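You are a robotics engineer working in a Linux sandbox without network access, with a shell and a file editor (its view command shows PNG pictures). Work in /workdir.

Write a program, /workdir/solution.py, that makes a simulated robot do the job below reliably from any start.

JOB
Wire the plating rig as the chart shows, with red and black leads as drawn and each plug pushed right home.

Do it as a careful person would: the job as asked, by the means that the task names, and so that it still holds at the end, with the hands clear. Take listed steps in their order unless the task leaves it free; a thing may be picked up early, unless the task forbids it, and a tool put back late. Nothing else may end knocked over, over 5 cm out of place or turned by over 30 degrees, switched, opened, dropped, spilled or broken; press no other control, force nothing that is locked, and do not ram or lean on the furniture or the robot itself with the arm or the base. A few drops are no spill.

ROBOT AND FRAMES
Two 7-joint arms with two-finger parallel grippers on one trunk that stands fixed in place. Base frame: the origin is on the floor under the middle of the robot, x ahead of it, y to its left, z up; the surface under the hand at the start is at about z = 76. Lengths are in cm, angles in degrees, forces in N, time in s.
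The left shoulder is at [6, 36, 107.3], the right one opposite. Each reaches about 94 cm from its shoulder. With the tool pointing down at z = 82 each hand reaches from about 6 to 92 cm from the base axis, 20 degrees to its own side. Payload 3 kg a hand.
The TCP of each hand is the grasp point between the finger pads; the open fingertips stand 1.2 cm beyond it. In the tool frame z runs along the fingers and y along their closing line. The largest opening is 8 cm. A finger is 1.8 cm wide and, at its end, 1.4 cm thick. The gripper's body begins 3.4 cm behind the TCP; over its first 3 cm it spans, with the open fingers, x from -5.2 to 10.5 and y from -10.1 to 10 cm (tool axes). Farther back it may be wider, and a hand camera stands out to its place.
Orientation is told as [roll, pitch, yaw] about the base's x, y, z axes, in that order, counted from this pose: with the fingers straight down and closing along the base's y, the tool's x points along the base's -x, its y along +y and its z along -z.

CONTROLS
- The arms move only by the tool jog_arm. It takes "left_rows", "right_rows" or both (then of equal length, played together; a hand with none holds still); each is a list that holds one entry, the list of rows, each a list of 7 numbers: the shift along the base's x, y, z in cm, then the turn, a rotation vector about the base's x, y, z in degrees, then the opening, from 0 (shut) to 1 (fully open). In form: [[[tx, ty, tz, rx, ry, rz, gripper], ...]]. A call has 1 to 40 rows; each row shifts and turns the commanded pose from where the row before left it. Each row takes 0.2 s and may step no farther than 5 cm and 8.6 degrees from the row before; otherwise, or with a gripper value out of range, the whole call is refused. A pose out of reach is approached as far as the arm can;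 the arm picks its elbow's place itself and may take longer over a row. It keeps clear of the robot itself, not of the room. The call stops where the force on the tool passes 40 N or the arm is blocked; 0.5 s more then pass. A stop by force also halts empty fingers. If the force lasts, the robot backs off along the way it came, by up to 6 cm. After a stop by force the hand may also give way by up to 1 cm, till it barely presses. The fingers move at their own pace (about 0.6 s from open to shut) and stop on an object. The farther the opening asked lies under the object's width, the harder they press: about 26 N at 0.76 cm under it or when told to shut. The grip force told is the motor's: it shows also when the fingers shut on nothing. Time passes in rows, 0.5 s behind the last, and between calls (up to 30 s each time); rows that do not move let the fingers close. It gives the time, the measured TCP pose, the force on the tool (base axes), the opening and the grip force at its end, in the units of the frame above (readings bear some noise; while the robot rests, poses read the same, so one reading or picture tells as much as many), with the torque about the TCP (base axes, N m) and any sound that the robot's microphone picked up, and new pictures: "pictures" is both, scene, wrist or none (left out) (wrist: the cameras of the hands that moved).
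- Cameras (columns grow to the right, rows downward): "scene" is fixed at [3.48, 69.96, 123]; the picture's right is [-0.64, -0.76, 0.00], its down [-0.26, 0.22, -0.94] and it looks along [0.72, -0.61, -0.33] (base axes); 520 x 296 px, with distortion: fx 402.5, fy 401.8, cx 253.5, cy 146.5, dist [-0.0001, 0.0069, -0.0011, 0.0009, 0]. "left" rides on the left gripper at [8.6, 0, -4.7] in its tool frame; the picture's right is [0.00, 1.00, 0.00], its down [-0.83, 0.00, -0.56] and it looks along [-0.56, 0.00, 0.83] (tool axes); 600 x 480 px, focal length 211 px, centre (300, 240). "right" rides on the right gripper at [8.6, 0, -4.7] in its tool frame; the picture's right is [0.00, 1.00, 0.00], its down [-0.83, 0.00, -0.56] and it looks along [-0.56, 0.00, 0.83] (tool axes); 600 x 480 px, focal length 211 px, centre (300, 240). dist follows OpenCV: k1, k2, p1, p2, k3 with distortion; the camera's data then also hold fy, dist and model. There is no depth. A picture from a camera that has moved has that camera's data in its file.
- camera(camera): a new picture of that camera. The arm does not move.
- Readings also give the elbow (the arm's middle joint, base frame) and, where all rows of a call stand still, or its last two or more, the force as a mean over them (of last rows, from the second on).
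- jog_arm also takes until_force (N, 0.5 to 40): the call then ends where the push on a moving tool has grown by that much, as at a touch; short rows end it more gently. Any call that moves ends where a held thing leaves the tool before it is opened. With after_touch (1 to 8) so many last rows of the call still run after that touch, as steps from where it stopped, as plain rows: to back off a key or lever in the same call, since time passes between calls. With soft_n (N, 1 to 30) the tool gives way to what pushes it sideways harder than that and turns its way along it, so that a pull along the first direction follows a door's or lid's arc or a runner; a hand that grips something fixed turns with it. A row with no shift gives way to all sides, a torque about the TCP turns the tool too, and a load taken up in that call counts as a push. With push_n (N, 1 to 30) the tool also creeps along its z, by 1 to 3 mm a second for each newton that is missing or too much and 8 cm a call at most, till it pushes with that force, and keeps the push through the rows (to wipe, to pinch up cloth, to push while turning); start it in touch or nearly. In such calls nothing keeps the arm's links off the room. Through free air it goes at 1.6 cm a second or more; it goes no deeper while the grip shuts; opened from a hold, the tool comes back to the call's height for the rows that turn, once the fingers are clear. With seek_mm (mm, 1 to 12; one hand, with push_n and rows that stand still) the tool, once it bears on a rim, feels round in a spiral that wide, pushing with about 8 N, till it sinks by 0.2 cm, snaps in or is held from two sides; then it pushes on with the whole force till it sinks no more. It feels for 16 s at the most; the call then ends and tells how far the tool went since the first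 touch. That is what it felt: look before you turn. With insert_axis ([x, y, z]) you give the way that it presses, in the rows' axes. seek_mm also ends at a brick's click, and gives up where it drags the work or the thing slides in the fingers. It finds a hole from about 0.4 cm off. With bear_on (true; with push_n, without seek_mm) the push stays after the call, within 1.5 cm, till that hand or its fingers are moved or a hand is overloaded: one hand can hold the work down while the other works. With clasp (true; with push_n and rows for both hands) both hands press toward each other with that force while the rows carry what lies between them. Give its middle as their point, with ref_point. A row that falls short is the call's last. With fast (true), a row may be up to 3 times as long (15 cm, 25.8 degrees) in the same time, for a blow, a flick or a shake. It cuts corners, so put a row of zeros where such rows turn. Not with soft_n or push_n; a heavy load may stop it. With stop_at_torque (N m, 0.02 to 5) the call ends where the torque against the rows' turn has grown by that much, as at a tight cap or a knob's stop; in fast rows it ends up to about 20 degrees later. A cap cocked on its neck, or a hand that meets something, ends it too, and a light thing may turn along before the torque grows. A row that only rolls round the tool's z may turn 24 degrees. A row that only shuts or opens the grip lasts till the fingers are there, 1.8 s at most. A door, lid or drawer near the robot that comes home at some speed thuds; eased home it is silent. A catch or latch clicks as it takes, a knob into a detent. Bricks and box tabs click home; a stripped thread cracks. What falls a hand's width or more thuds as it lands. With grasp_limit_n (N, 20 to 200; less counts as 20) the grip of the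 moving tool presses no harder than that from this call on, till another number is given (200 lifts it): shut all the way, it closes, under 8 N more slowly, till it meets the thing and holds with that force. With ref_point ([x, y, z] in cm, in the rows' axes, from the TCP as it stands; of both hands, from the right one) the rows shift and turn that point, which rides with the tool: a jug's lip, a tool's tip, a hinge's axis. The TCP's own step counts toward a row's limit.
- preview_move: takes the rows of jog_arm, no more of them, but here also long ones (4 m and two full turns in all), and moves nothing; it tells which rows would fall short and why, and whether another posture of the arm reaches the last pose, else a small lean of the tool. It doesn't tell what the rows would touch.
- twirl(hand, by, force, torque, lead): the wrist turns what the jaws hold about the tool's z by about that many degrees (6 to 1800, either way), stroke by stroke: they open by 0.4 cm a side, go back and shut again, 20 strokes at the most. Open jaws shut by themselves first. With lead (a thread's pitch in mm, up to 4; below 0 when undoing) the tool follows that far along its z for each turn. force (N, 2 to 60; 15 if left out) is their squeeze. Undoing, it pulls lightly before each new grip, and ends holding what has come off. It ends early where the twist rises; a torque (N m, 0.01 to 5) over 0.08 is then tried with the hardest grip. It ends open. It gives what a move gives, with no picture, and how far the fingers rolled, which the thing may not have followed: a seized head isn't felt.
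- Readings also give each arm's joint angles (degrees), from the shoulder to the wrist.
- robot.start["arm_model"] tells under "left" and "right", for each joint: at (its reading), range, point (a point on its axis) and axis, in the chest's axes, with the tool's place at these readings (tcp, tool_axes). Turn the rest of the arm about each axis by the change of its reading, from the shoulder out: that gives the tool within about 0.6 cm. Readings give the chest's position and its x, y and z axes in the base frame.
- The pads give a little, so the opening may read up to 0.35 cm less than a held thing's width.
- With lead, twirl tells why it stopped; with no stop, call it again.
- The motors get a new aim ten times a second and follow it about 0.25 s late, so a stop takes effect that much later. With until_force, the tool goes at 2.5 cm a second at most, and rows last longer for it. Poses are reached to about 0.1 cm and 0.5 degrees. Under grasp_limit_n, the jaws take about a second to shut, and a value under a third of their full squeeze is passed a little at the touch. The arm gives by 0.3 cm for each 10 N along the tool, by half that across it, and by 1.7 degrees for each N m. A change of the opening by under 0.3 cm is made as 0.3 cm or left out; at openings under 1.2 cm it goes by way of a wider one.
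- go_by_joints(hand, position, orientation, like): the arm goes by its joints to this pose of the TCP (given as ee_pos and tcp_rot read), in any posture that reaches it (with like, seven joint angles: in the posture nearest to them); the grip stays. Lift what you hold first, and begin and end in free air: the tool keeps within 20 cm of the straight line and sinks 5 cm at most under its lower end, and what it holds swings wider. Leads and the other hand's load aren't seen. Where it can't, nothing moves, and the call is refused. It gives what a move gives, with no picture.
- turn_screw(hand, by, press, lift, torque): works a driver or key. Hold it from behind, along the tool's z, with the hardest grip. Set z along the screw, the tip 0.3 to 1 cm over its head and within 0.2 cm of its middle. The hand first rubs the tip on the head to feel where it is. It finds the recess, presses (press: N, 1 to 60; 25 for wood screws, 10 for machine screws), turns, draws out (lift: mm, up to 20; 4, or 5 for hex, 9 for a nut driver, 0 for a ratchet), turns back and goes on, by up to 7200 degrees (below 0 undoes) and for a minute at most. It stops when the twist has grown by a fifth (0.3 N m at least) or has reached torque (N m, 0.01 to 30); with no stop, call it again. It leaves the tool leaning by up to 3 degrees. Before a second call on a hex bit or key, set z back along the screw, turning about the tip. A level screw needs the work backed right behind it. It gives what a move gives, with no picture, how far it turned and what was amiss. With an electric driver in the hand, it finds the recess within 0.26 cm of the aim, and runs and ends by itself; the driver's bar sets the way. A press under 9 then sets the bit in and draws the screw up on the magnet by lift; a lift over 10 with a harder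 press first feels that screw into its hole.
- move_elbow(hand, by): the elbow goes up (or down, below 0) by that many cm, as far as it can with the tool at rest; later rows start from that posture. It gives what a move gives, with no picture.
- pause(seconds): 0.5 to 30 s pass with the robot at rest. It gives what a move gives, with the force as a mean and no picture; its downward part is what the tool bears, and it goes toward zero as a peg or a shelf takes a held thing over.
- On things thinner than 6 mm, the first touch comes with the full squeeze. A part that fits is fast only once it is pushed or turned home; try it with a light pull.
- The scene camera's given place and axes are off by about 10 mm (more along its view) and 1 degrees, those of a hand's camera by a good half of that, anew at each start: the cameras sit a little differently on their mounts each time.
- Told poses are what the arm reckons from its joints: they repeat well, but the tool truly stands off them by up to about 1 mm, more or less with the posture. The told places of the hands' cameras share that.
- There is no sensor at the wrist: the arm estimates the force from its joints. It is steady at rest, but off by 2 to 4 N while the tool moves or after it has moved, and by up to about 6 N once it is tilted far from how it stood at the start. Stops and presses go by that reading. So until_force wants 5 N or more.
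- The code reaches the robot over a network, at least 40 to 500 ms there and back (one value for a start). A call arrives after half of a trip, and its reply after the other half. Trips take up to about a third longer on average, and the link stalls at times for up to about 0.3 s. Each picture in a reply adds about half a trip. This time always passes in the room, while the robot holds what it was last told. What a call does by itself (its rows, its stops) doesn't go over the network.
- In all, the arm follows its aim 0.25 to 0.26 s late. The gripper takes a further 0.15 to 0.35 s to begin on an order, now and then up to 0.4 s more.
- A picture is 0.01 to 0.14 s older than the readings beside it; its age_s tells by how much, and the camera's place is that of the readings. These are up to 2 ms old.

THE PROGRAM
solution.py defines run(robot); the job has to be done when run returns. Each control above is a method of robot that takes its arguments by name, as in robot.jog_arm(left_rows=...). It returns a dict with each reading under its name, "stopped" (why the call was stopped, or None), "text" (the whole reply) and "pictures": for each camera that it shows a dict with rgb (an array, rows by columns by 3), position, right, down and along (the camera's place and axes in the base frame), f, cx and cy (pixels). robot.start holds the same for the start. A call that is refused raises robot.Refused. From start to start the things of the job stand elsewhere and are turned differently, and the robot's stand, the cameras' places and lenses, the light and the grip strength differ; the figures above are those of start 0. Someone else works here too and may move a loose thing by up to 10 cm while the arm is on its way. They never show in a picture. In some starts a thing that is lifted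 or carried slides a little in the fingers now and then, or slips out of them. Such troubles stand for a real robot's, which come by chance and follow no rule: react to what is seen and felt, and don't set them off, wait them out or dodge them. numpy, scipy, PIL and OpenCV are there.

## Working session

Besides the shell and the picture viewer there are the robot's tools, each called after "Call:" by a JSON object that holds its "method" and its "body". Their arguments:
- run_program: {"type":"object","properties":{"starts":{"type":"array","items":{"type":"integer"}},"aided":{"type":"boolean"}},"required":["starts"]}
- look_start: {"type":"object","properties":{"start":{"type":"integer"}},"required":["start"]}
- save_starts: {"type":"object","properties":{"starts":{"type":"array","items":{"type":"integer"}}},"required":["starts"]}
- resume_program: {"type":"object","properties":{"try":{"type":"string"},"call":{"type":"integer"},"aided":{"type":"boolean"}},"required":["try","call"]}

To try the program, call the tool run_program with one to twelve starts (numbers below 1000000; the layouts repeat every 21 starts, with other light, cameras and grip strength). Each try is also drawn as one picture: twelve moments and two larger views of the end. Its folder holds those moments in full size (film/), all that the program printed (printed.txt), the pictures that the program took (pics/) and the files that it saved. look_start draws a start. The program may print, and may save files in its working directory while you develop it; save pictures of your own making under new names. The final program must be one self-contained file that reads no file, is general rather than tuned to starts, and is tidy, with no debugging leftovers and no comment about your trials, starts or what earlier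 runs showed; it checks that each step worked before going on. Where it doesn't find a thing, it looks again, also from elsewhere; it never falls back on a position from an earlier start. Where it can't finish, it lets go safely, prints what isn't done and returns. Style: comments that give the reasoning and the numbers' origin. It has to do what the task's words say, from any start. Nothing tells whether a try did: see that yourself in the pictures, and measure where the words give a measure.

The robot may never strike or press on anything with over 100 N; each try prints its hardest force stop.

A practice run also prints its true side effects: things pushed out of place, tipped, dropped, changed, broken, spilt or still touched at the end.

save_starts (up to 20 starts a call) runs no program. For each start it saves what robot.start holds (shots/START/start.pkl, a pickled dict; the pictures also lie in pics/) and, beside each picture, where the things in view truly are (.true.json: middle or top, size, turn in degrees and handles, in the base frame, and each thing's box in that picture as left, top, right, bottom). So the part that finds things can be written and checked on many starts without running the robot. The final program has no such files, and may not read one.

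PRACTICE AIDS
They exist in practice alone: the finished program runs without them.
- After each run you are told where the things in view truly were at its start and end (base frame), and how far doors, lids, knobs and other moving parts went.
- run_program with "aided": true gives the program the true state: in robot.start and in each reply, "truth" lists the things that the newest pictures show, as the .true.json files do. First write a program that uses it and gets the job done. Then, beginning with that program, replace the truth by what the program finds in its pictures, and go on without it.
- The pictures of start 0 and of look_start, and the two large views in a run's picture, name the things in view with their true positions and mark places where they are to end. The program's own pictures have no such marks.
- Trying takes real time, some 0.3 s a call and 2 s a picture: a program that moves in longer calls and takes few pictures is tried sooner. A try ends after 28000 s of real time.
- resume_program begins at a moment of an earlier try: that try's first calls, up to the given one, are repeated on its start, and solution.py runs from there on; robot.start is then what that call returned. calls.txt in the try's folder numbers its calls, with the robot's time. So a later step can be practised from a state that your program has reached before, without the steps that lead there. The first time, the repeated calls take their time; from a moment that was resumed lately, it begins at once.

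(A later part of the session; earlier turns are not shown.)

Call:
{"method": "run_program", "body": {"starts": [4998,4999,5000,5001,5002,5003,5004,5005,5006,5007,5008]}}

```text
start 4998: the program ran to its end; ended at 956 s after 451 calls; force stops 0; side effects: none; picture: runs/034_start4998/film.png
truly, at the start (base frame, cm): red lead middle [62.9, -3.0, 76.3]; red plug middle [63.1, 17.2, 76.6], turned 179.0 degrees; red plug middle [62.8, -23.2, 76.6], turned 0.0 degrees; black lead middle [67.1, 8.1, 76.3]; black plug middle [68.5, 28.3, 76.6], turned 168.0 degrees; black plug middle [65.8, -12.0, 76.6], turned 4.0 degrees; red lead middle [67.9, -2.6, 76.3]; red plug middle [68.8, 17.5, 76.6], turned 177.0 degrees; red plug middle [67.3, -22.8, 76.6], turned -1.0 degrees; black lead middle [72.6, 6.8, 76.3]; black plug middle [72.9, 27.0, 76.6], turned -2.0 degrees; black plug middle [72.3, -13.4, 76.6], turned 178.0 degrees; red lead middle [71.9, -0.9, 76.6]; red plug middle [76.6, 18.7, 76.6], turned 165.0 degrees; red plug middle [70.5, -20.9, 76.6], turned 3.0 degrees; plating rig middle [82.8, 3.0, 81.1], turned -90.0 degrees
truly, at the end (base frame, cm): red lead middle [66.9, 21.3, 77.9]; red plug middle [77.8, 25.2, 79.8], turned -88.0 degrees; red plug middle [77.8, 18.3, 79.8], turned 93.0 degrees; black lead middle [67.6, 4.9, 77.8]; black plug middle [77.8, 13.7, 79.8], turned -86.0 degrees; black plug middle [77.8, -3.7, 79.8], turned 93.0 degrees; red lead middle [68.8, 18.1, 78.1]; red plug middle [77.8, 29.8, 79.8], turned 91.0 degrees; red plug middle [77.8, 6.5, 79.8], turned 89.0 degrees; black lead middle [67.2, -14.8, 77.9]; black plug middle [77.9, -8.3, 79.8], turned -89.0 degrees; black plug middle [77.9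, -21.1, 79.8], turned -95.0 degrees; red lead middle [67.8, -7.3, 78.1]; red plug middle [77.8, 1.9, 79.8], turned -86.0 degrees; red plug middle [77.9, -16.5, 79.8], turned 94.0 degrees
truly, parts that move: caliper jaw slides from 0 (shut) to 130 (open) mm: -0 at the start, -0 to -0 on the way, -0 at the end; right wing nut turns from 0 (shut) to 1440 (open) degrees: -0 at the start, -0 to -0 on the way, -0 at the end; left wing nut turns from 0 (shut) to 1440 (open) degrees: -0 at the start, -0 to -0 on the way, -0 at the end
a black plug is home in TANK CATHODE
a black plug is home in RHEOSTAT IN
a red plug is home in TANK ANODE
a red plug is home in AMMETER OUT
a black plug is home in RHEOSTAT OUT
a black plug is home in POWER SUPPLY MINUS
a red plug is home in AMMETER IN
a red plug is home in SWITCH BOX OUT
a red plug is home in POWER SUPPLY PLUS
a red plug is home in SWITCH BOX IN
done: all five leads are plugged in as the chart shows

start 4999: the program ran to its end; ended at 1137 s after 464 calls; force stops 0; side effects: none; picture: runs/034_start4999/film.png
truly, at the start (base frame, cm): red lead middle [62.0, -1.3, 76.3]; red plug middle [62.1, 18.9, 76.6], turned 179.0 degrees; red plug middle [61.9, -21.5, 76.6], turned 0.0 degrees; black lead middle [64.1, 16.6, 76.3]; black plug middle [63.0, 36.8, 76.6], turned 180.0 degrees; black plug middle [65.2, -3.6, 76.6], turned 6.0 degrees; red lead middle [67.2, 2.5, 76.3]; red plug middle [67.5, 22.6, 76.6], turned 179.0 degrees; red plug middle [67.2, -17.8, 76.6], turned 0.0 degrees; black lead middle [75.6, 13.3, 76.3]; black plug middle [75.4, 33.5, 76.6], turned 177.0 degrees; black plug middle [75.7, -6.9, 76.6], turned 4.0 degrees; red lead middle [74.2, -0.9, 76.3]; red plug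 middle [73.7, 19.3, 76.6], turned -179.0 degrees; red plug middle [74.9, -21.0, 76.6], turned 2.0 degrees
truly, at the end (base frame, cm): red lead middle [67.1, 21.2, 78.0]; red plug middle [77.9, 25.1, 79.8], turned -85.0 degrees; red plug middle [78.0, 18.2, 79.8], turned 92.0 degrees; black lead middle [68.0, 4.7, 77.9]; black plug middle [78.1, 13.6, 79.8], turned -89.0 degrees; black plug middle [78.3, -3.8, 79.8], turned -91.0 degrees; red lead middle [68.8, 17.8, 78.1]; red plug middle [77.9, 29.7, 79.8], turned -89.0 degrees; red plug middle [78.1, 6.4, 79.8], turned -89.0 degrees; black lead middle [67.8, -15.0, 77.9]; black plug middle [78.3, -8.4, 79.8], turned -89.0 degrees; black plug middle [78.5, -21.2, 79.8], turned -91.0 degrees; red lead middle [68.2, -7.7, 78.0]; red plug middle [78.2, 1.8, 79.8], turned -87.0 degrees; red plug middle [78.4, -16.6, 79.8], turned 108.0 degrees
truly, parts that move: caliper jaw slides from 0 (shut) to 130 (open) mm: -0 at the start, -0 to -0 on the way, -0 at the end
a black plug is home in TANK CATHODE
a black plug is home in RHEOSTAT IN
a red plug is home in TANK ANODE
a red plug is home in AMMETER OUT
a black plug is home in RHEOSTAT OUT
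a black plug is home in POWER SUPPLY MINUS
trouble: the pin did not find AMMETER IN
a red plug is home in AMMETER IN
a red plug is home in SWITCH BOX OUT
a red plug is home in POWER SUPPLY PLUS
a red plug is home in SWITCH BOX IN
done: all five leads are plugged in as the chart shows

start 5000: the program ran to its end; ended at 883 s after 446 calls; force stops 0; side effects: none; picture: runs/034_start5000/film.png
truly, at the start (base frame, cm): red lead middle [62.7, -3.2, 76.3]; red plug middle [61.6, 17.0, 76.6], turned -177.0 degrees; red plug middle [63.9, -23.3, 76.6], turned 4.0 degrees; black lead middle [67.5, 10.1, 76.3]; black plug middle [68.1, 30.3, 76.6], turned 127.0 degrees; black plug middle [66.9, -10.1, 76.6], turned 38.0 degrees; red lead middle [68.8, -2.0, 76.3]; red plug middle [70.7, 18.1, 76.6], turned -12.0 degrees; red plug middle [68.5, -22.2, 76.6], turned 180.0 degrees; black lead middle [72.8, 8.1, 76.3]; black plug middle [73.7, 28.2, 76.6], turned 168.0 degrees; black plug middle [72.0, -12.1, 76.6], turned 10.0 degrees; red lead middle [75.6, -2.4, 76.3]; red plug middle [75.5, 17.8, 76.6], turned 180.0 degrees; red plug middle [75.8, -22.6, 76.6], turned 1.0 degrees; caliper jaw middle [86.1, -34.3, 77.0], slid to -0.0 (shut 0.0, open 13.0)
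truly, at the end (base frame, cm): red lead middle [66.9, 21.3, 78.0]; red plug middle [77.8, 25.2, 79.8], turned -89.0 degrees; red plug middle [77.8, 18.3, 79.8], turned -90.0 degrees; black lead middle [67.6, 4.9, 77.9]; black plug middle [77.8, 13.7, 79.8], turned -89.0 degrees; black plug middle [77.8, -3.7, 79.8], turned -92.0 degrees; red lead middle [68.6, 18.0, 78.1]; red plug middle [77.7, 29.8, 79.8], turned -90.0 degrees; red plug middle [77.8, 6.5, 79.8], turned -94.0 degrees; black lead middle [67.1, -14.9, 77.9]; black plug middle [77.8, -8.3, 79.8], turned -89.0 degrees; black plug middle [77.8, -21.1, 79.8], turned 92.0 degrees; red lead middle [67.7, -7.4, 77.8]; red plug middle [77.8, 1.9, 79.8], turned -89.0 degrees; red plug middle [77.8, -16.5, 79.8], turned 98.0 degrees
truly, parts that move: caliper jaw slides from 0 (shut) to 130 (open) mm: -0 at the start, -0 to -0 on the way, -0 at the end
a red plug is home in TANK ANODE
a red plug is home in AMMETER OUT
a black plug is home in TANK CATHODE
a black plug is home in RHEOSTAT IN
a black plug is home in RHEOSTAT OUT
a black plug is home in POWER SUPPLY MINUS
a red plug is home in AMMETER IN
a red plug is home in SWITCH BOX OUT
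a red plug is home in POWER SUPPLY PLUS
a red plug is home in SWITCH BOX IN
done: all five leads are plugged in as the chart shows

start 5001: the program ran to its end; ended at 961 s after 470 calls; force stops 0; side effects: none; picture: runs/034_start5001/film.png
truly, at the start (base frame, cm): red lead middle [61.9, 3.6, 76.3]; red plug middle [61.6, 23.8, 76.6], turned -179.0 degrees; red plug middle [62.4, -16.6, 76.6], turned 2.0 degrees; black lead middle [64.8, 12.3, 76.3]; black plug middle [64.1, 32.5, 76.6], turned 177.0 degrees; black plug middle [65.4, -7.8, 76.6], turned 6.0 degrees; red lead middle [68.9, 4.0, 76.3]; red plug middle [69.0, 24.2, 76.6], turned 179.0 degrees; red plug middle [69.0, -16.2, 76.6], turned 0.0 degrees; black lead middle [70.8, 15.7, 76.3]; black plug middle [70.9, 35.9, 76.6], turned 175.0 degrees; black plug middle [70.6, -4.5, 76.6], turned 4.0 degrees; red lead middle [75.0, 6.3, 76.3]; red plug middle [75.2, 26.5, 76.6], turned 179.0 degrees; red plug middle [74.9, -13.9, 76.6], turned 0.0 degrees
truly, at the end (base frame, cm): red lead middle [66.9, 26.3, 77.9]; red plug middle [77.8, 30.2, 79.8], turned -88.0 degrees; red plug middle [77.8, 23.3, 79.8], turned -92.0 degrees; black lead middle [67.1, -9.8, 78.0]; black plug middle [77.8, -3.3, 79.8], turned -90.0 degrees; black plug middle [77.8, -16.1, 79.8], turned -92.0 degrees; red lead middle [68.7, 23.2, 78.2]; red plug middle [77.8, 34.8, 79.8], turned 90.0 degrees; red plug middle [77.8, 11.5, 79.8], turned 90.0 degrees; black lead middle [67.6, 10.0, 77.9]; black plug middle [77.8, 18.7, 79.8], turned -89.0 degrees; black plug middle [77.8, 1.3, 79.8], turned -92.0 degrees; red lead middle [67.8, -2.4, 77.9]; red plug middle [77.8, 6.9, 79.8],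 turned 90.0 degrees; red plug middle [77.7, -11.5, 79.8], turned 90.0 degrees
truly, parts that move: caliper jaw slides from 0 (shut) to 130 (open) mm: -0 at the start, -0 to -0 on the way, -0 at the end
a red plug is home in TANK ANODE
a red plug is home in AMMETER OUT
a black plug is home in TANK CATHODE
a black plug is home in RHEOSTAT IN
a black plug is home in RHEOSTAT OUT
a black plug is home in POWER SUPPLY MINUS
a red plug is home in AMMETER IN
a red plug is home in SWITCH BOX OUT
a red plug is home in POWER SUPPLY PLUS
a red plug is home in SWITCH BOX IN
done: all five leads are plugged in as the chart shows

start 5002: the program ran to its end; ended at 1102 s after 444 calls; force stops 0; side effects: none; picture: runs/034_start5002/film.png
truly, at the start (base frame, cm): red lead middle [61.8, -8.7, 76.3]; red plug middle [61.8, 11.5, 76.6], turned 180.0 degrees; red plug middle [62.0, -28.9, 76.6], turned 1.0 degrees; black lead middle [67.3, -2.2, 76.3]; black plug middle [68.1, 18.0, 76.6], turned 178.0 degrees; black plug middle [66.9, -22.4, 76.6], turned -1.0 degrees; red lead middle [70.0, -19.5, 76.3]; red plug middle [68.5, 0.6, 76.6], turned -178.0 degrees; red plug middle [71.9, -39.6, 76.6], turned 6.0 degrees; black lead middle [73.0, -3.6, 76.3]; black plug middle [73.4, 16.6, 76.6], turned 175.0 degrees; black plug middle [72.6, -23.8, 76.6], turned 3.0 degrees; red lead middle [75.8, -15.0, 76.3]; red plug middle [76.2, 5.2, 76.6], turned 178.0 degrees; red plug middle [75.5, -35.2, 76.6], turned -1.0 degrees; caliper jaw middle [86.1, -44.3, 77.0], slid to -0.0 (shut 0.0, open 13.0)
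truly, at the end (base frame, cm): red lead middle [66.9, 11.1, 78.0]; red plug middle [77.8, 15.2, 79.8], turned -90.0 degrees; red plug middle [77.8, 8.3, 79.8], turned -90.0 degrees; black lead middle [67.6, -5.2, 77.9]; black plug middle [77.8, 3.7, 79.8], turned -89.0 degrees; black plug middle [77.8, -13.7, 79.8], turned -101.0 degrees; red lead middle [68.7, 8.0, 77.9]; red plug middle [77.8, 19.8, 79.8], turned -88.0 degrees; red plug middle [77.8, -3.5, 79.8], turned -92.0 degrees; black lead middle [67.2, -25.1, 78.1]; black plug middle [77.8, -18.3, 79.8], turned -90.0 degrees; black plug middle [77.9, -31.1, 79.8], turned -90.0 degrees; red lead middle [67.8, -17.5, 77.9]; red plug middle [77.8, -8.1, 79.8], turned -89.0 degrees; red plug middle [77.8, -26.5, 79.8], turned -93.0 degrees
truly, parts that move: caliper jaw slides from 0 (shut) to 130 (open) mm: -0 at the start, -0 to -0 on the way, -0 at the end
a red plug is home in TANK ANODE
a red plug is home in AMMETER OUT
a black plug is home in TANK CATHODE
a black plug is home in RHEOSTAT IN
a black plug is home in RHEOSTAT OUT
a black plug is home in POWER SUPPLY MINUS
a red plug is home in AMMETER IN
a red plug is home in SWITCH BOX OUT
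a red plug is home in POWER SUPPLY PLUS
a red plug is home in SWITCH BOX IN
done: all five leads are plugged in as the chart shows

start 5003: the program ran to its end; ended at 974 s after 492 calls; force stops 0; side effects: none; picture: runs/034_start5003/film.png
truly, at the start (base frame, cm): red lead middle [64.7, -15.8, 76.3]; red plug middle [64.2, 4.4, 76.6], turned -179.0 degrees; red plug middle [65.3, -35.9, 76.6], turned 2.0 degrees; black lead middle [66.4, 0.1, 76.3]; black plug middle [66.6, 20.3, 76.6], turned 176.0 degrees; black plug middle [66.2, -20.1, 76.6], turned 2.0 degrees; red lead middle [68.2, -7.8, 76.3]; red plug middle [68.4, 12.4, 76.6], turned 179.0 degrees; red plug middle [68.2, -28.0, 76.6], turned 0.0 degrees; black lead middle [73.2, -0.4, 76.3]; black plug middle [74.5, 19.8, 76.6], turned -3.0 degrees; black plug middle [71.9, -20.5, 76.6], turned 176.0 degrees; red lead middle [73.3, -15.0, 76.3]; red plug middle [74.5, 5.2, 76.6], turned 175.0 degrees; red plug middle [72.3, -35.2, 76.6], turned -2.0 degrees; wiring chart middle [94.2, 19.5, 89.6], turned -90.0 degrees
truly, at the end (base frame, cm): red lead middle [68.6, 11.8, 77.9]; red plug middle [79.6, 15.2, 79.8], turned -58.0 degrees; red plug middle [79.4, 8.3, 79.8], turned 89.0 degrees; black lead middle [68.6, -4.9, 78.0]; black plug middle [79.2, 3.8, 79.8], turned -92.0 degrees; black plug middle [78.6, -13.6, 79.8], turned -92.0 degrees; red lead middle [70.1, 8.3, 78.1]; red plug middle [79.7, 19.8, 79.8], turned -91.0 degrees; red plug middle [78.9, -3.4, 79.8], turned 97.0 degrees; black lead middle [67.5, -24.7, 78.1]; black plug middle [78.4, -18.2, 79.8], turned -92.0 degrees; black plug middle [78.0, -31.0, 79.8], turned -92.0 degrees; red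 lead middle [68.4, -17.1, 77.8]; red plug middle [78.8, -8.0, 79.8], turned -91.0 degrees; red plug middle [78.1, -26.4, 79.8], turned -94.0 degrees
truly, parts that move: caliper jaw slides from 0 (shut) to 130 (open) mm: -0 at the start, -0 to -0 on the way, -0 at the end; right wing nut turns from 0 (shut) to 1440 (open) degrees: -0 at the start, -0 to -0 on the way, -0 at the end
a red plug is home in TANK ANODE
a red plug is home in AMMETER OUT
a black plug is home in TANK CATHODE
a black plug is home in RHEOSTAT IN
a black plug is home in RHEOSTAT OUT
a black plug is home in POWER SUPPLY MINUS
a red plug is home in AMMETER IN
a red plug is home in SWITCH BOX OUT
a red plug is home in POWER SUPPLY PLUS
a red plug is home in SWITCH BOX IN
done: all five leads are plugged in as the chart shows

start 5004: the program ran to its end; ended at 919 s after 451 calls; force stops 0; side effects: none; picture: runs/034_start5004/film.png
truly, at the start (base frame, cm): red lead middle [63.1, -7.7, 76.3]; red plug middle [63.1, 12.5, 76.6], turned 180.0 degrees; red plug middle [63.2, -27.9, 76.6], turned 1.0 degrees; black lead middle [64.9, 3.8, 76.3]; black plug middle [64.1, 24.0, 76.6], turned 175.0 degrees; black plug middle [65.7, -16.4, 76.6], turned 11.0 degrees; red lead middle [68.2, -7.0, 76.3]; red plug middle [69.2, 13.2, 76.6], turned 177.0 degrees; red plug middle [67.3, -27.2, 76.6], turned -2.0 degrees; black lead middle [71.6, 3.1, 76.3]; black plug middle [71.0, 23.3, 76.6], turned 2.0 degrees; black plug middle [72.1, -17.1, 76.6], turned -179.0 degrees; red lead middle [73.5, -5.0, 76.3]; red plug middle [74.4, 15.2, 76.6], turned 177.0 degrees; red plug middle [72.7, -25.2, 76.6], turned -2.0 degrees
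truly, at the end (base frame, cm): red lead middle [67.0, 16.0, 78.0]; red plug middle [77.9, 20.1, 79.8], turned -89.0 degrees; red plug middle [77.9, 13.2, 79.8], turned -91.0 degrees; black lead middle [67.6, -19.8, 77.9]; black plug middle [78.1, -13.4, 79.8], turned -87.0 degrees; black plug middle [78.2, -26.2, 79.8], turned 93.0 degrees; red lead middle [68.7, 12.8, 78.0]; red plug middle [77.8, 24.7, 79.8], turned -89.0 degrees; red plug middle [78.0, 1.4, 79.8], turned -90.0 degrees; black lead middle [67.8, -0.3, 77.9]; black plug middle [78.0, 8.6, 79.8], turned -89.0 degrees; black plug middle [78.1, -8.8, 79.8], turned -93.0 degrees; red lead middle [68.1, -12.6, 77.9]; red plug middle [78.1, -3.2, 79.8], turned -89.0 degrees; red plug middle [78.2, -21.6, 79.8], turned -92.0 degrees
truly, parts that move: caliper jaw slides from 0 (shut) to 130 (open) mm: -0 at the start, -0 to -0 on the way, -0 at the end; right wing nut turns from 0 (shut) to 1440 (open) degrees: -0 at the start, -0 to -0 on the way, -0 at the end
a red plug is home in TANK ANODE
a red plug is home in AMMETER OUT
a black plug is home in TANK CATHODE
a black plug is home in RHEOSTAT IN
a black plug is home in RHEOSTAT OUT
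a black plug is home in POWER SUPPLY MINUS
a red plug is home in AMMETER IN
a red plug is home in SWITCH BOX OUT
a red plug is home in POWER SUPPLY PLUS
a red plug is home in SWITCH BOX IN
done: all five leads are plugged in as the chart shows

start 5005: the program ran to its end; ended at 1150 s after 488 calls; force stops 0; side effects: none; picture: runs/034_start5005/film.png
truly, at the start (base frame, cm): red lead middle [61.8, -7.6, 76.3]; red plug middle [61.9, 12.6, 76.6], turned 179.0 degrees; red plug middle [61.9, -27.8, 76.6], turned 0.0 degrees; black lead middle [65.7, 1.6, 76.3]; black plug middle [66.7, 21.7, 76.6], turned 173.0 degrees; black plug middle [64.7, -18.6, 76.6], turned 1.0 degrees; red lead middle [66.9, -10.1, 76.3]; red plug middle [67.8, 10.1, 76.6], turned 177.0 degrees; red plug middle [66.2, -30.3, 76.6], turned -2.0 degrees; black lead middle [70.3, 9.4, 76.3]; black plug middle [70.0, 29.6, 76.6], turned 177.0 degrees; black plug middle [70.7, -10.8, 76.6], turned 5.0 degrees; red lead middle [74.0, 2.0, 76.3]; red plug middle [74.5, 22.2, 76.6], turned 178.0 degrees; red plug middle [73.7, -18.2, 76.6], turned -1.0 degrees; plating rig middle [82.8, -2.0, 81.1], turned -90.0 degrees
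truly, at the end (base frame, cm): red lead middle [67.0, 16.2, 77.9]; red plug middle [77.8, 20.2, 79.8], turned -82.0 degrees; red plug middle [77.9, 13.3, 79.8], turned 91.0 degrees; black lead middle [67.7, -0.3, 78.1]; black plug middle [77.9, 8.7, 79.8], turned -90.0 degrees; black plug middle [78.0, -8.7, 79.8], turned -90.0 degrees; red lead middle [68.7, 12.8, 78.3]; red plug middle [77.8, 24.7, 79.8], turned -89.0 degrees; red plug middle [77.9, 1.5, 79.8], turned -92.0 degrees; black lead middle [67.4, -20.2, 78.1]; black plug middle [78.0, -13.3, 79.8], turned -90.0 degrees; black plug middle [78.1, -26.1, 79.8], turned -90.0 degrees; red lead middle [68.0, -12.6, 77.8]; red plug middle [78.0, -3.1, 79.8], turned -89.0 degrees; red plug middle [78.1, -21.5, 79.8], turned 100.0 degrees
truly, parts that move: caliper jaw slides from 0 (shut) to 130 (open) mm: -0 at the start, -0 to -0 on the way, -0 at the end
a red plug is home in TANK ANODE
a red plug is home in AMMETER OUT
a black plug is home in TANK CATHODE
a black plug is home in RHEOSTAT IN
trouble: the pin did not find RHEOSTAT OUT
a black plug is home in RHEOSTAT OUT
a black plug is home in POWER SUPPLY MINUS
a red plug is home in AMMETER IN
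a red plug is home in SWITCH BOX OUT
a red plug is home in POWER SUPPLY PLUS
a red plug is home in SWITCH BOX IN
done: all five leads are plugged in as the chart shows

start 5006: the program ran to its end; ended at 984 s after 423 calls; force stops 0; side effects: none; picture: runs/034_start5006/film.png
truly, at the start (base frame, cm): red lead middle [57.6, 2.1, 76.3]; red plug middle [57.7, 22.3, 76.6], turned 179.0 degrees; red plug middle [57.7, -18.1, 76.6], turned 0.0 degrees; black lead middle [60.9, 10.4, 76.3]; black plug middle [61.8, 30.6, 76.6], turned 173.0 degrees; black plug middle [60.1, -9.8, 76.6], turned 2.0 degrees; red lead middle [64.3, -2.3, 76.3]; red plug middle [64.3, 17.9, 76.6], turned 180.0 degrees; red plug middle [64.5, -22.5, 76.6], turned 1.0 degrees; black lead middle [65.8, 6.3, 76.3]; black plug middle [65.6, 26.5, 76.6], turned 177.0 degrees; black plug middle [66.0, -13.9, 76.6], turned 4.0 degrees; red lead middle [69.6, -5.0, 76.3]; red plug middle [70.5, 15.2, 76.6], turned 177.0 degrees; red plug middle [68.7, -25.2, 76.6], turned -2.0 degrees; plating rig middle [77.8, 3.0, 81.1], turned -90.0 degrees
truly, at the end (base frame, cm): red lead middle [61.9, 21.0, 78.0]; red plug middle [72.9, 25.1, 79.8], turned -89.0 degrees; red plug middle [72.8, 18.2, 79.8], turned -90.0 degrees; black lead middle [62.8, 4.8, 77.9]; black plug middle [72.9, 13.7, 79.8], turned -89.0 degrees; black plug middle [73.0, -3.7, 79.8], turned 131.0 degrees; red lead middle [63.8, 17.9, 77.9]; red plug middle [72.8, 29.7, 79.8], turned -89.0 degrees; red plug middle [72.9, 6.5, 79.8], turned 94.0 degrees; black lead middle [62.4, -14.7, 77.9]; black plug middle [73.0, -8.3, 79.8], turned 86.0 degrees; black plug middle [73.1, -21.1, 79.8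], turned 91.0 degrees; red lead middle [62.9, -7.6, 77.8]; red plug middle [72.9, 1.9, 79.8], turned -88.0 degrees; red plug middle [73.0, -16.5, 79.8], turned 94.0 degrees
truly, parts that move: caliper jaw slides from 0 (shut) to 130 (open) mm: -0 at the start, -0 to -0 on the way, -0 at the end
a red plug is home in TANK ANODE
a red plug is home in AMMETER OUT
a black plug is home in TANK CATHODE
a black plug is home in RHEOSTAT IN
a black plug is home in RHEOSTAT OUT
a black plug is home in POWER SUPPLY MINUS
a red plug is home in AMMETER IN
a red plug is home in SWITCH BOX OUT
a red plug is home in POWER SUPPLY PLUS
a red plug is home in SWITCH BOX IN
done: all five leads are plugged in as the chart shows

start 5007: the program ran to its end; ended at 1128 s after 463 calls; force stops 0; side effects: none; picture: runs/034_start5007/film.png
truly, at the start (base frame, cm): red lead middle [62.2, 5.8, 76.3]; red plug middle [63.1, 26.0, 76.6], turned 177.0 degrees; red plug middle [61.6, -14.4, 76.6], turned -2.0 degrees; black lead middle [64.7, 15.6, 76.3]; black plug middle [64.9, 35.8, 76.6], turned 176.0 degrees; black plug middle [64.5, -4.6, 76.6], turned 3.0 degrees; red lead middle [69.3, 3.3, 76.3]; red plug middle [68.2, 23.5, 76.6], turned -177.0 degrees; red plug middle [70.6, -16.8, 76.6], turned 4.0 degrees; black lead middle [72.3, 13.7, 76.3]; black plug middle [73.1, 33.9, 76.6], turned 175.0 degrees; black plug middle [71.6, -6.5, 76.6], turned 1.0 degrees; red lead middle [74.7, 1.2, 76.3]; red plug middle [74.3, 21.4, 76.6], turned -179.0 degrees; red plug middle [75.3, -19.0, 76.6], turned 2.0 degrees; caliper jaw middle [86.1, -29.3, 77.0], slid to -0.0 (shut 0.0, open 13.0)
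truly, at the end (base frame, cm): red lead middle [66.9, 26.4, 78.0]; red plug middle [77.8, 30.2, 79.8], turned -88.0 degrees; black lead middle [67.1, -9.9, 77.9]; black plug middle [77.8, -3.3, 79.8], turned -89.0 degrees; black plug middle [77.8, -16.1, 79.8], turned 111.0 degrees; red lead middle [68.6, 23.0, 78.1]; red plug middle [77.8, 34.8, 79.8], turned -89.0 degrees; red plug middle [77.8, 11.5, 79.8], turned 94.0 degrees; black lead middle [67.6, 9.9, 77.9]; black plug middle [77.8, 1.3, 79.8], turned 94.0 degrees; red lead middle [67.7, -2.5, 77.8]; red plug middle [77.8, 6.9, 79.8], turned -88.0 degrees; red plug middle [77.8, -11.5, 79.8], turned 93.0 degrees
truly, parts that move: caliper jaw slides from 0 (shut) to 130 (open) mm: -0 at the start, -0 to -0 on the way, -0 at the end; right wing nut turns from 0 (shut) to 1440 (open) degrees: -0 at the start, -0 to -0 on the way, -0 at the end; left wing nut turns from 0 (shut) to 1440 (open) degrees: -0 at the start, -0 to -0 on the way, -0 at the end; washer on the stud slides from 0 (shut) to 7 (open) mm: 0 at the start, 0 to 0 on the way, 0 at the end; bronze bushing slides from 0 (shut) to 18 (open) mm: 0 at the start, 0 to 0 on the way, 0 at the end
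a red plug is home in TANK ANODE
a red plug is home in AMMETER OUT
a black plug is home in TANK CATHODE
a black plug is home in RHEOSTAT IN
a black plug is home in RHEOSTAT OUT
a black plug is home in POWER SUPPLY MINUS
a red plug is home in AMMETER IN
a red plug is home in SWITCH BOX OUT
a red plug is home in POWER SUPPLY PLUS
a red plug is home in SWITCH BOX IN
done: all five leads are plugged in as the chart shows

start 5008: the program ran to its end; ended at 920 s after 424 calls; force stops 0; side effects: none; picture: runs/034_start5008/film.png
truly, at the start (base frame, cm): red lead middle [68.8, -9.6, 76.4]; red plug middle [62.8, 9.6, 76.6], turned -164.0 degrees; red plug middle [70.5, -29.4, 76.6], turned -7.0 degrees; black lead middle [65.0, 12.4, 76.5]; black plug middle [66.3, 32.6, 76.6], turned 180.0 degrees; black plug middle [62.3, -7.6, 76.6], turned -14.0 degrees; red lead middle [67.8, 3.7, 76.3]; red plug middle [68.0, 23.8, 76.6], turned 178.0 degrees; red plug middle [64.3, -16.0, 76.6], turned -19.0 degrees; black lead middle [75.4, 6.6, 76.3]; black plug middle [74.3, 26.8, 76.6], turned -174.0 degrees; black plug middle [76.7, -13.5, 76.6], turned 6.0 degrees; red lead middle [72.2, -2.0, 76.4]; red plug middle [62.8, 15.2, 76.7], turned -131.0 degrees; red plug middle [75.9, -21.6, 76.6], turned 5.0 degrees; plating rig middle [82.8, 3.0, 81.1], turned -90.0 degrees
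truly, at the end (base frame, cm): red lead middle [68.6, 18.0, 78.0]; red plug middle [77.8, 6.5, 79.8], turned -94.0 degrees; black lead middle [67.7, 5.2, 78.0]; black plug middle [77.8, 13.7, 79.8], turned 91.0 degrees; black plug middle [77.8, -3.7, 79.8], turned 89.0 degrees; red lead middle [67.7, -7.5, 78.0]; red plug middle [77.8, 1.9, 79.8], turned -87.0 degrees; red plug middle [77.8, -16.5, 79.8], turned 92.0 degrees; black lead middle [67.1, -14.8, 77.9]; black plug middle [77.8, -8.3, 79.8], turned -89.0 degrees; black plug middle [77.8, -21.1, 79.8], turned 100.0 degrees; red lead middle [66.9, 21.1, 77.9]
truly, parts that move: caliper jaw slides from 0 (shut) to 130 (open) mm: -0 at the start, -0 to -0 on the way, -0 at the end
a black plug is home in TANK CATHODE
a black plug is home in RHEOSTAT IN
a red plug is home in TANK ANODE
a red plug is home in AMMETER OUT
a black plug is home in RHEOSTAT OUT
a black plug is home in POWER SUPPLY MINUS
a red plug is home in AMMETER IN
a red plug is home in SWITCH BOX OUT
a red plug is home in POWER SUPPLY PLUS
a red plug is home in SWITCH BOX IN
done: all five leads are plugged in as the chart shows
```

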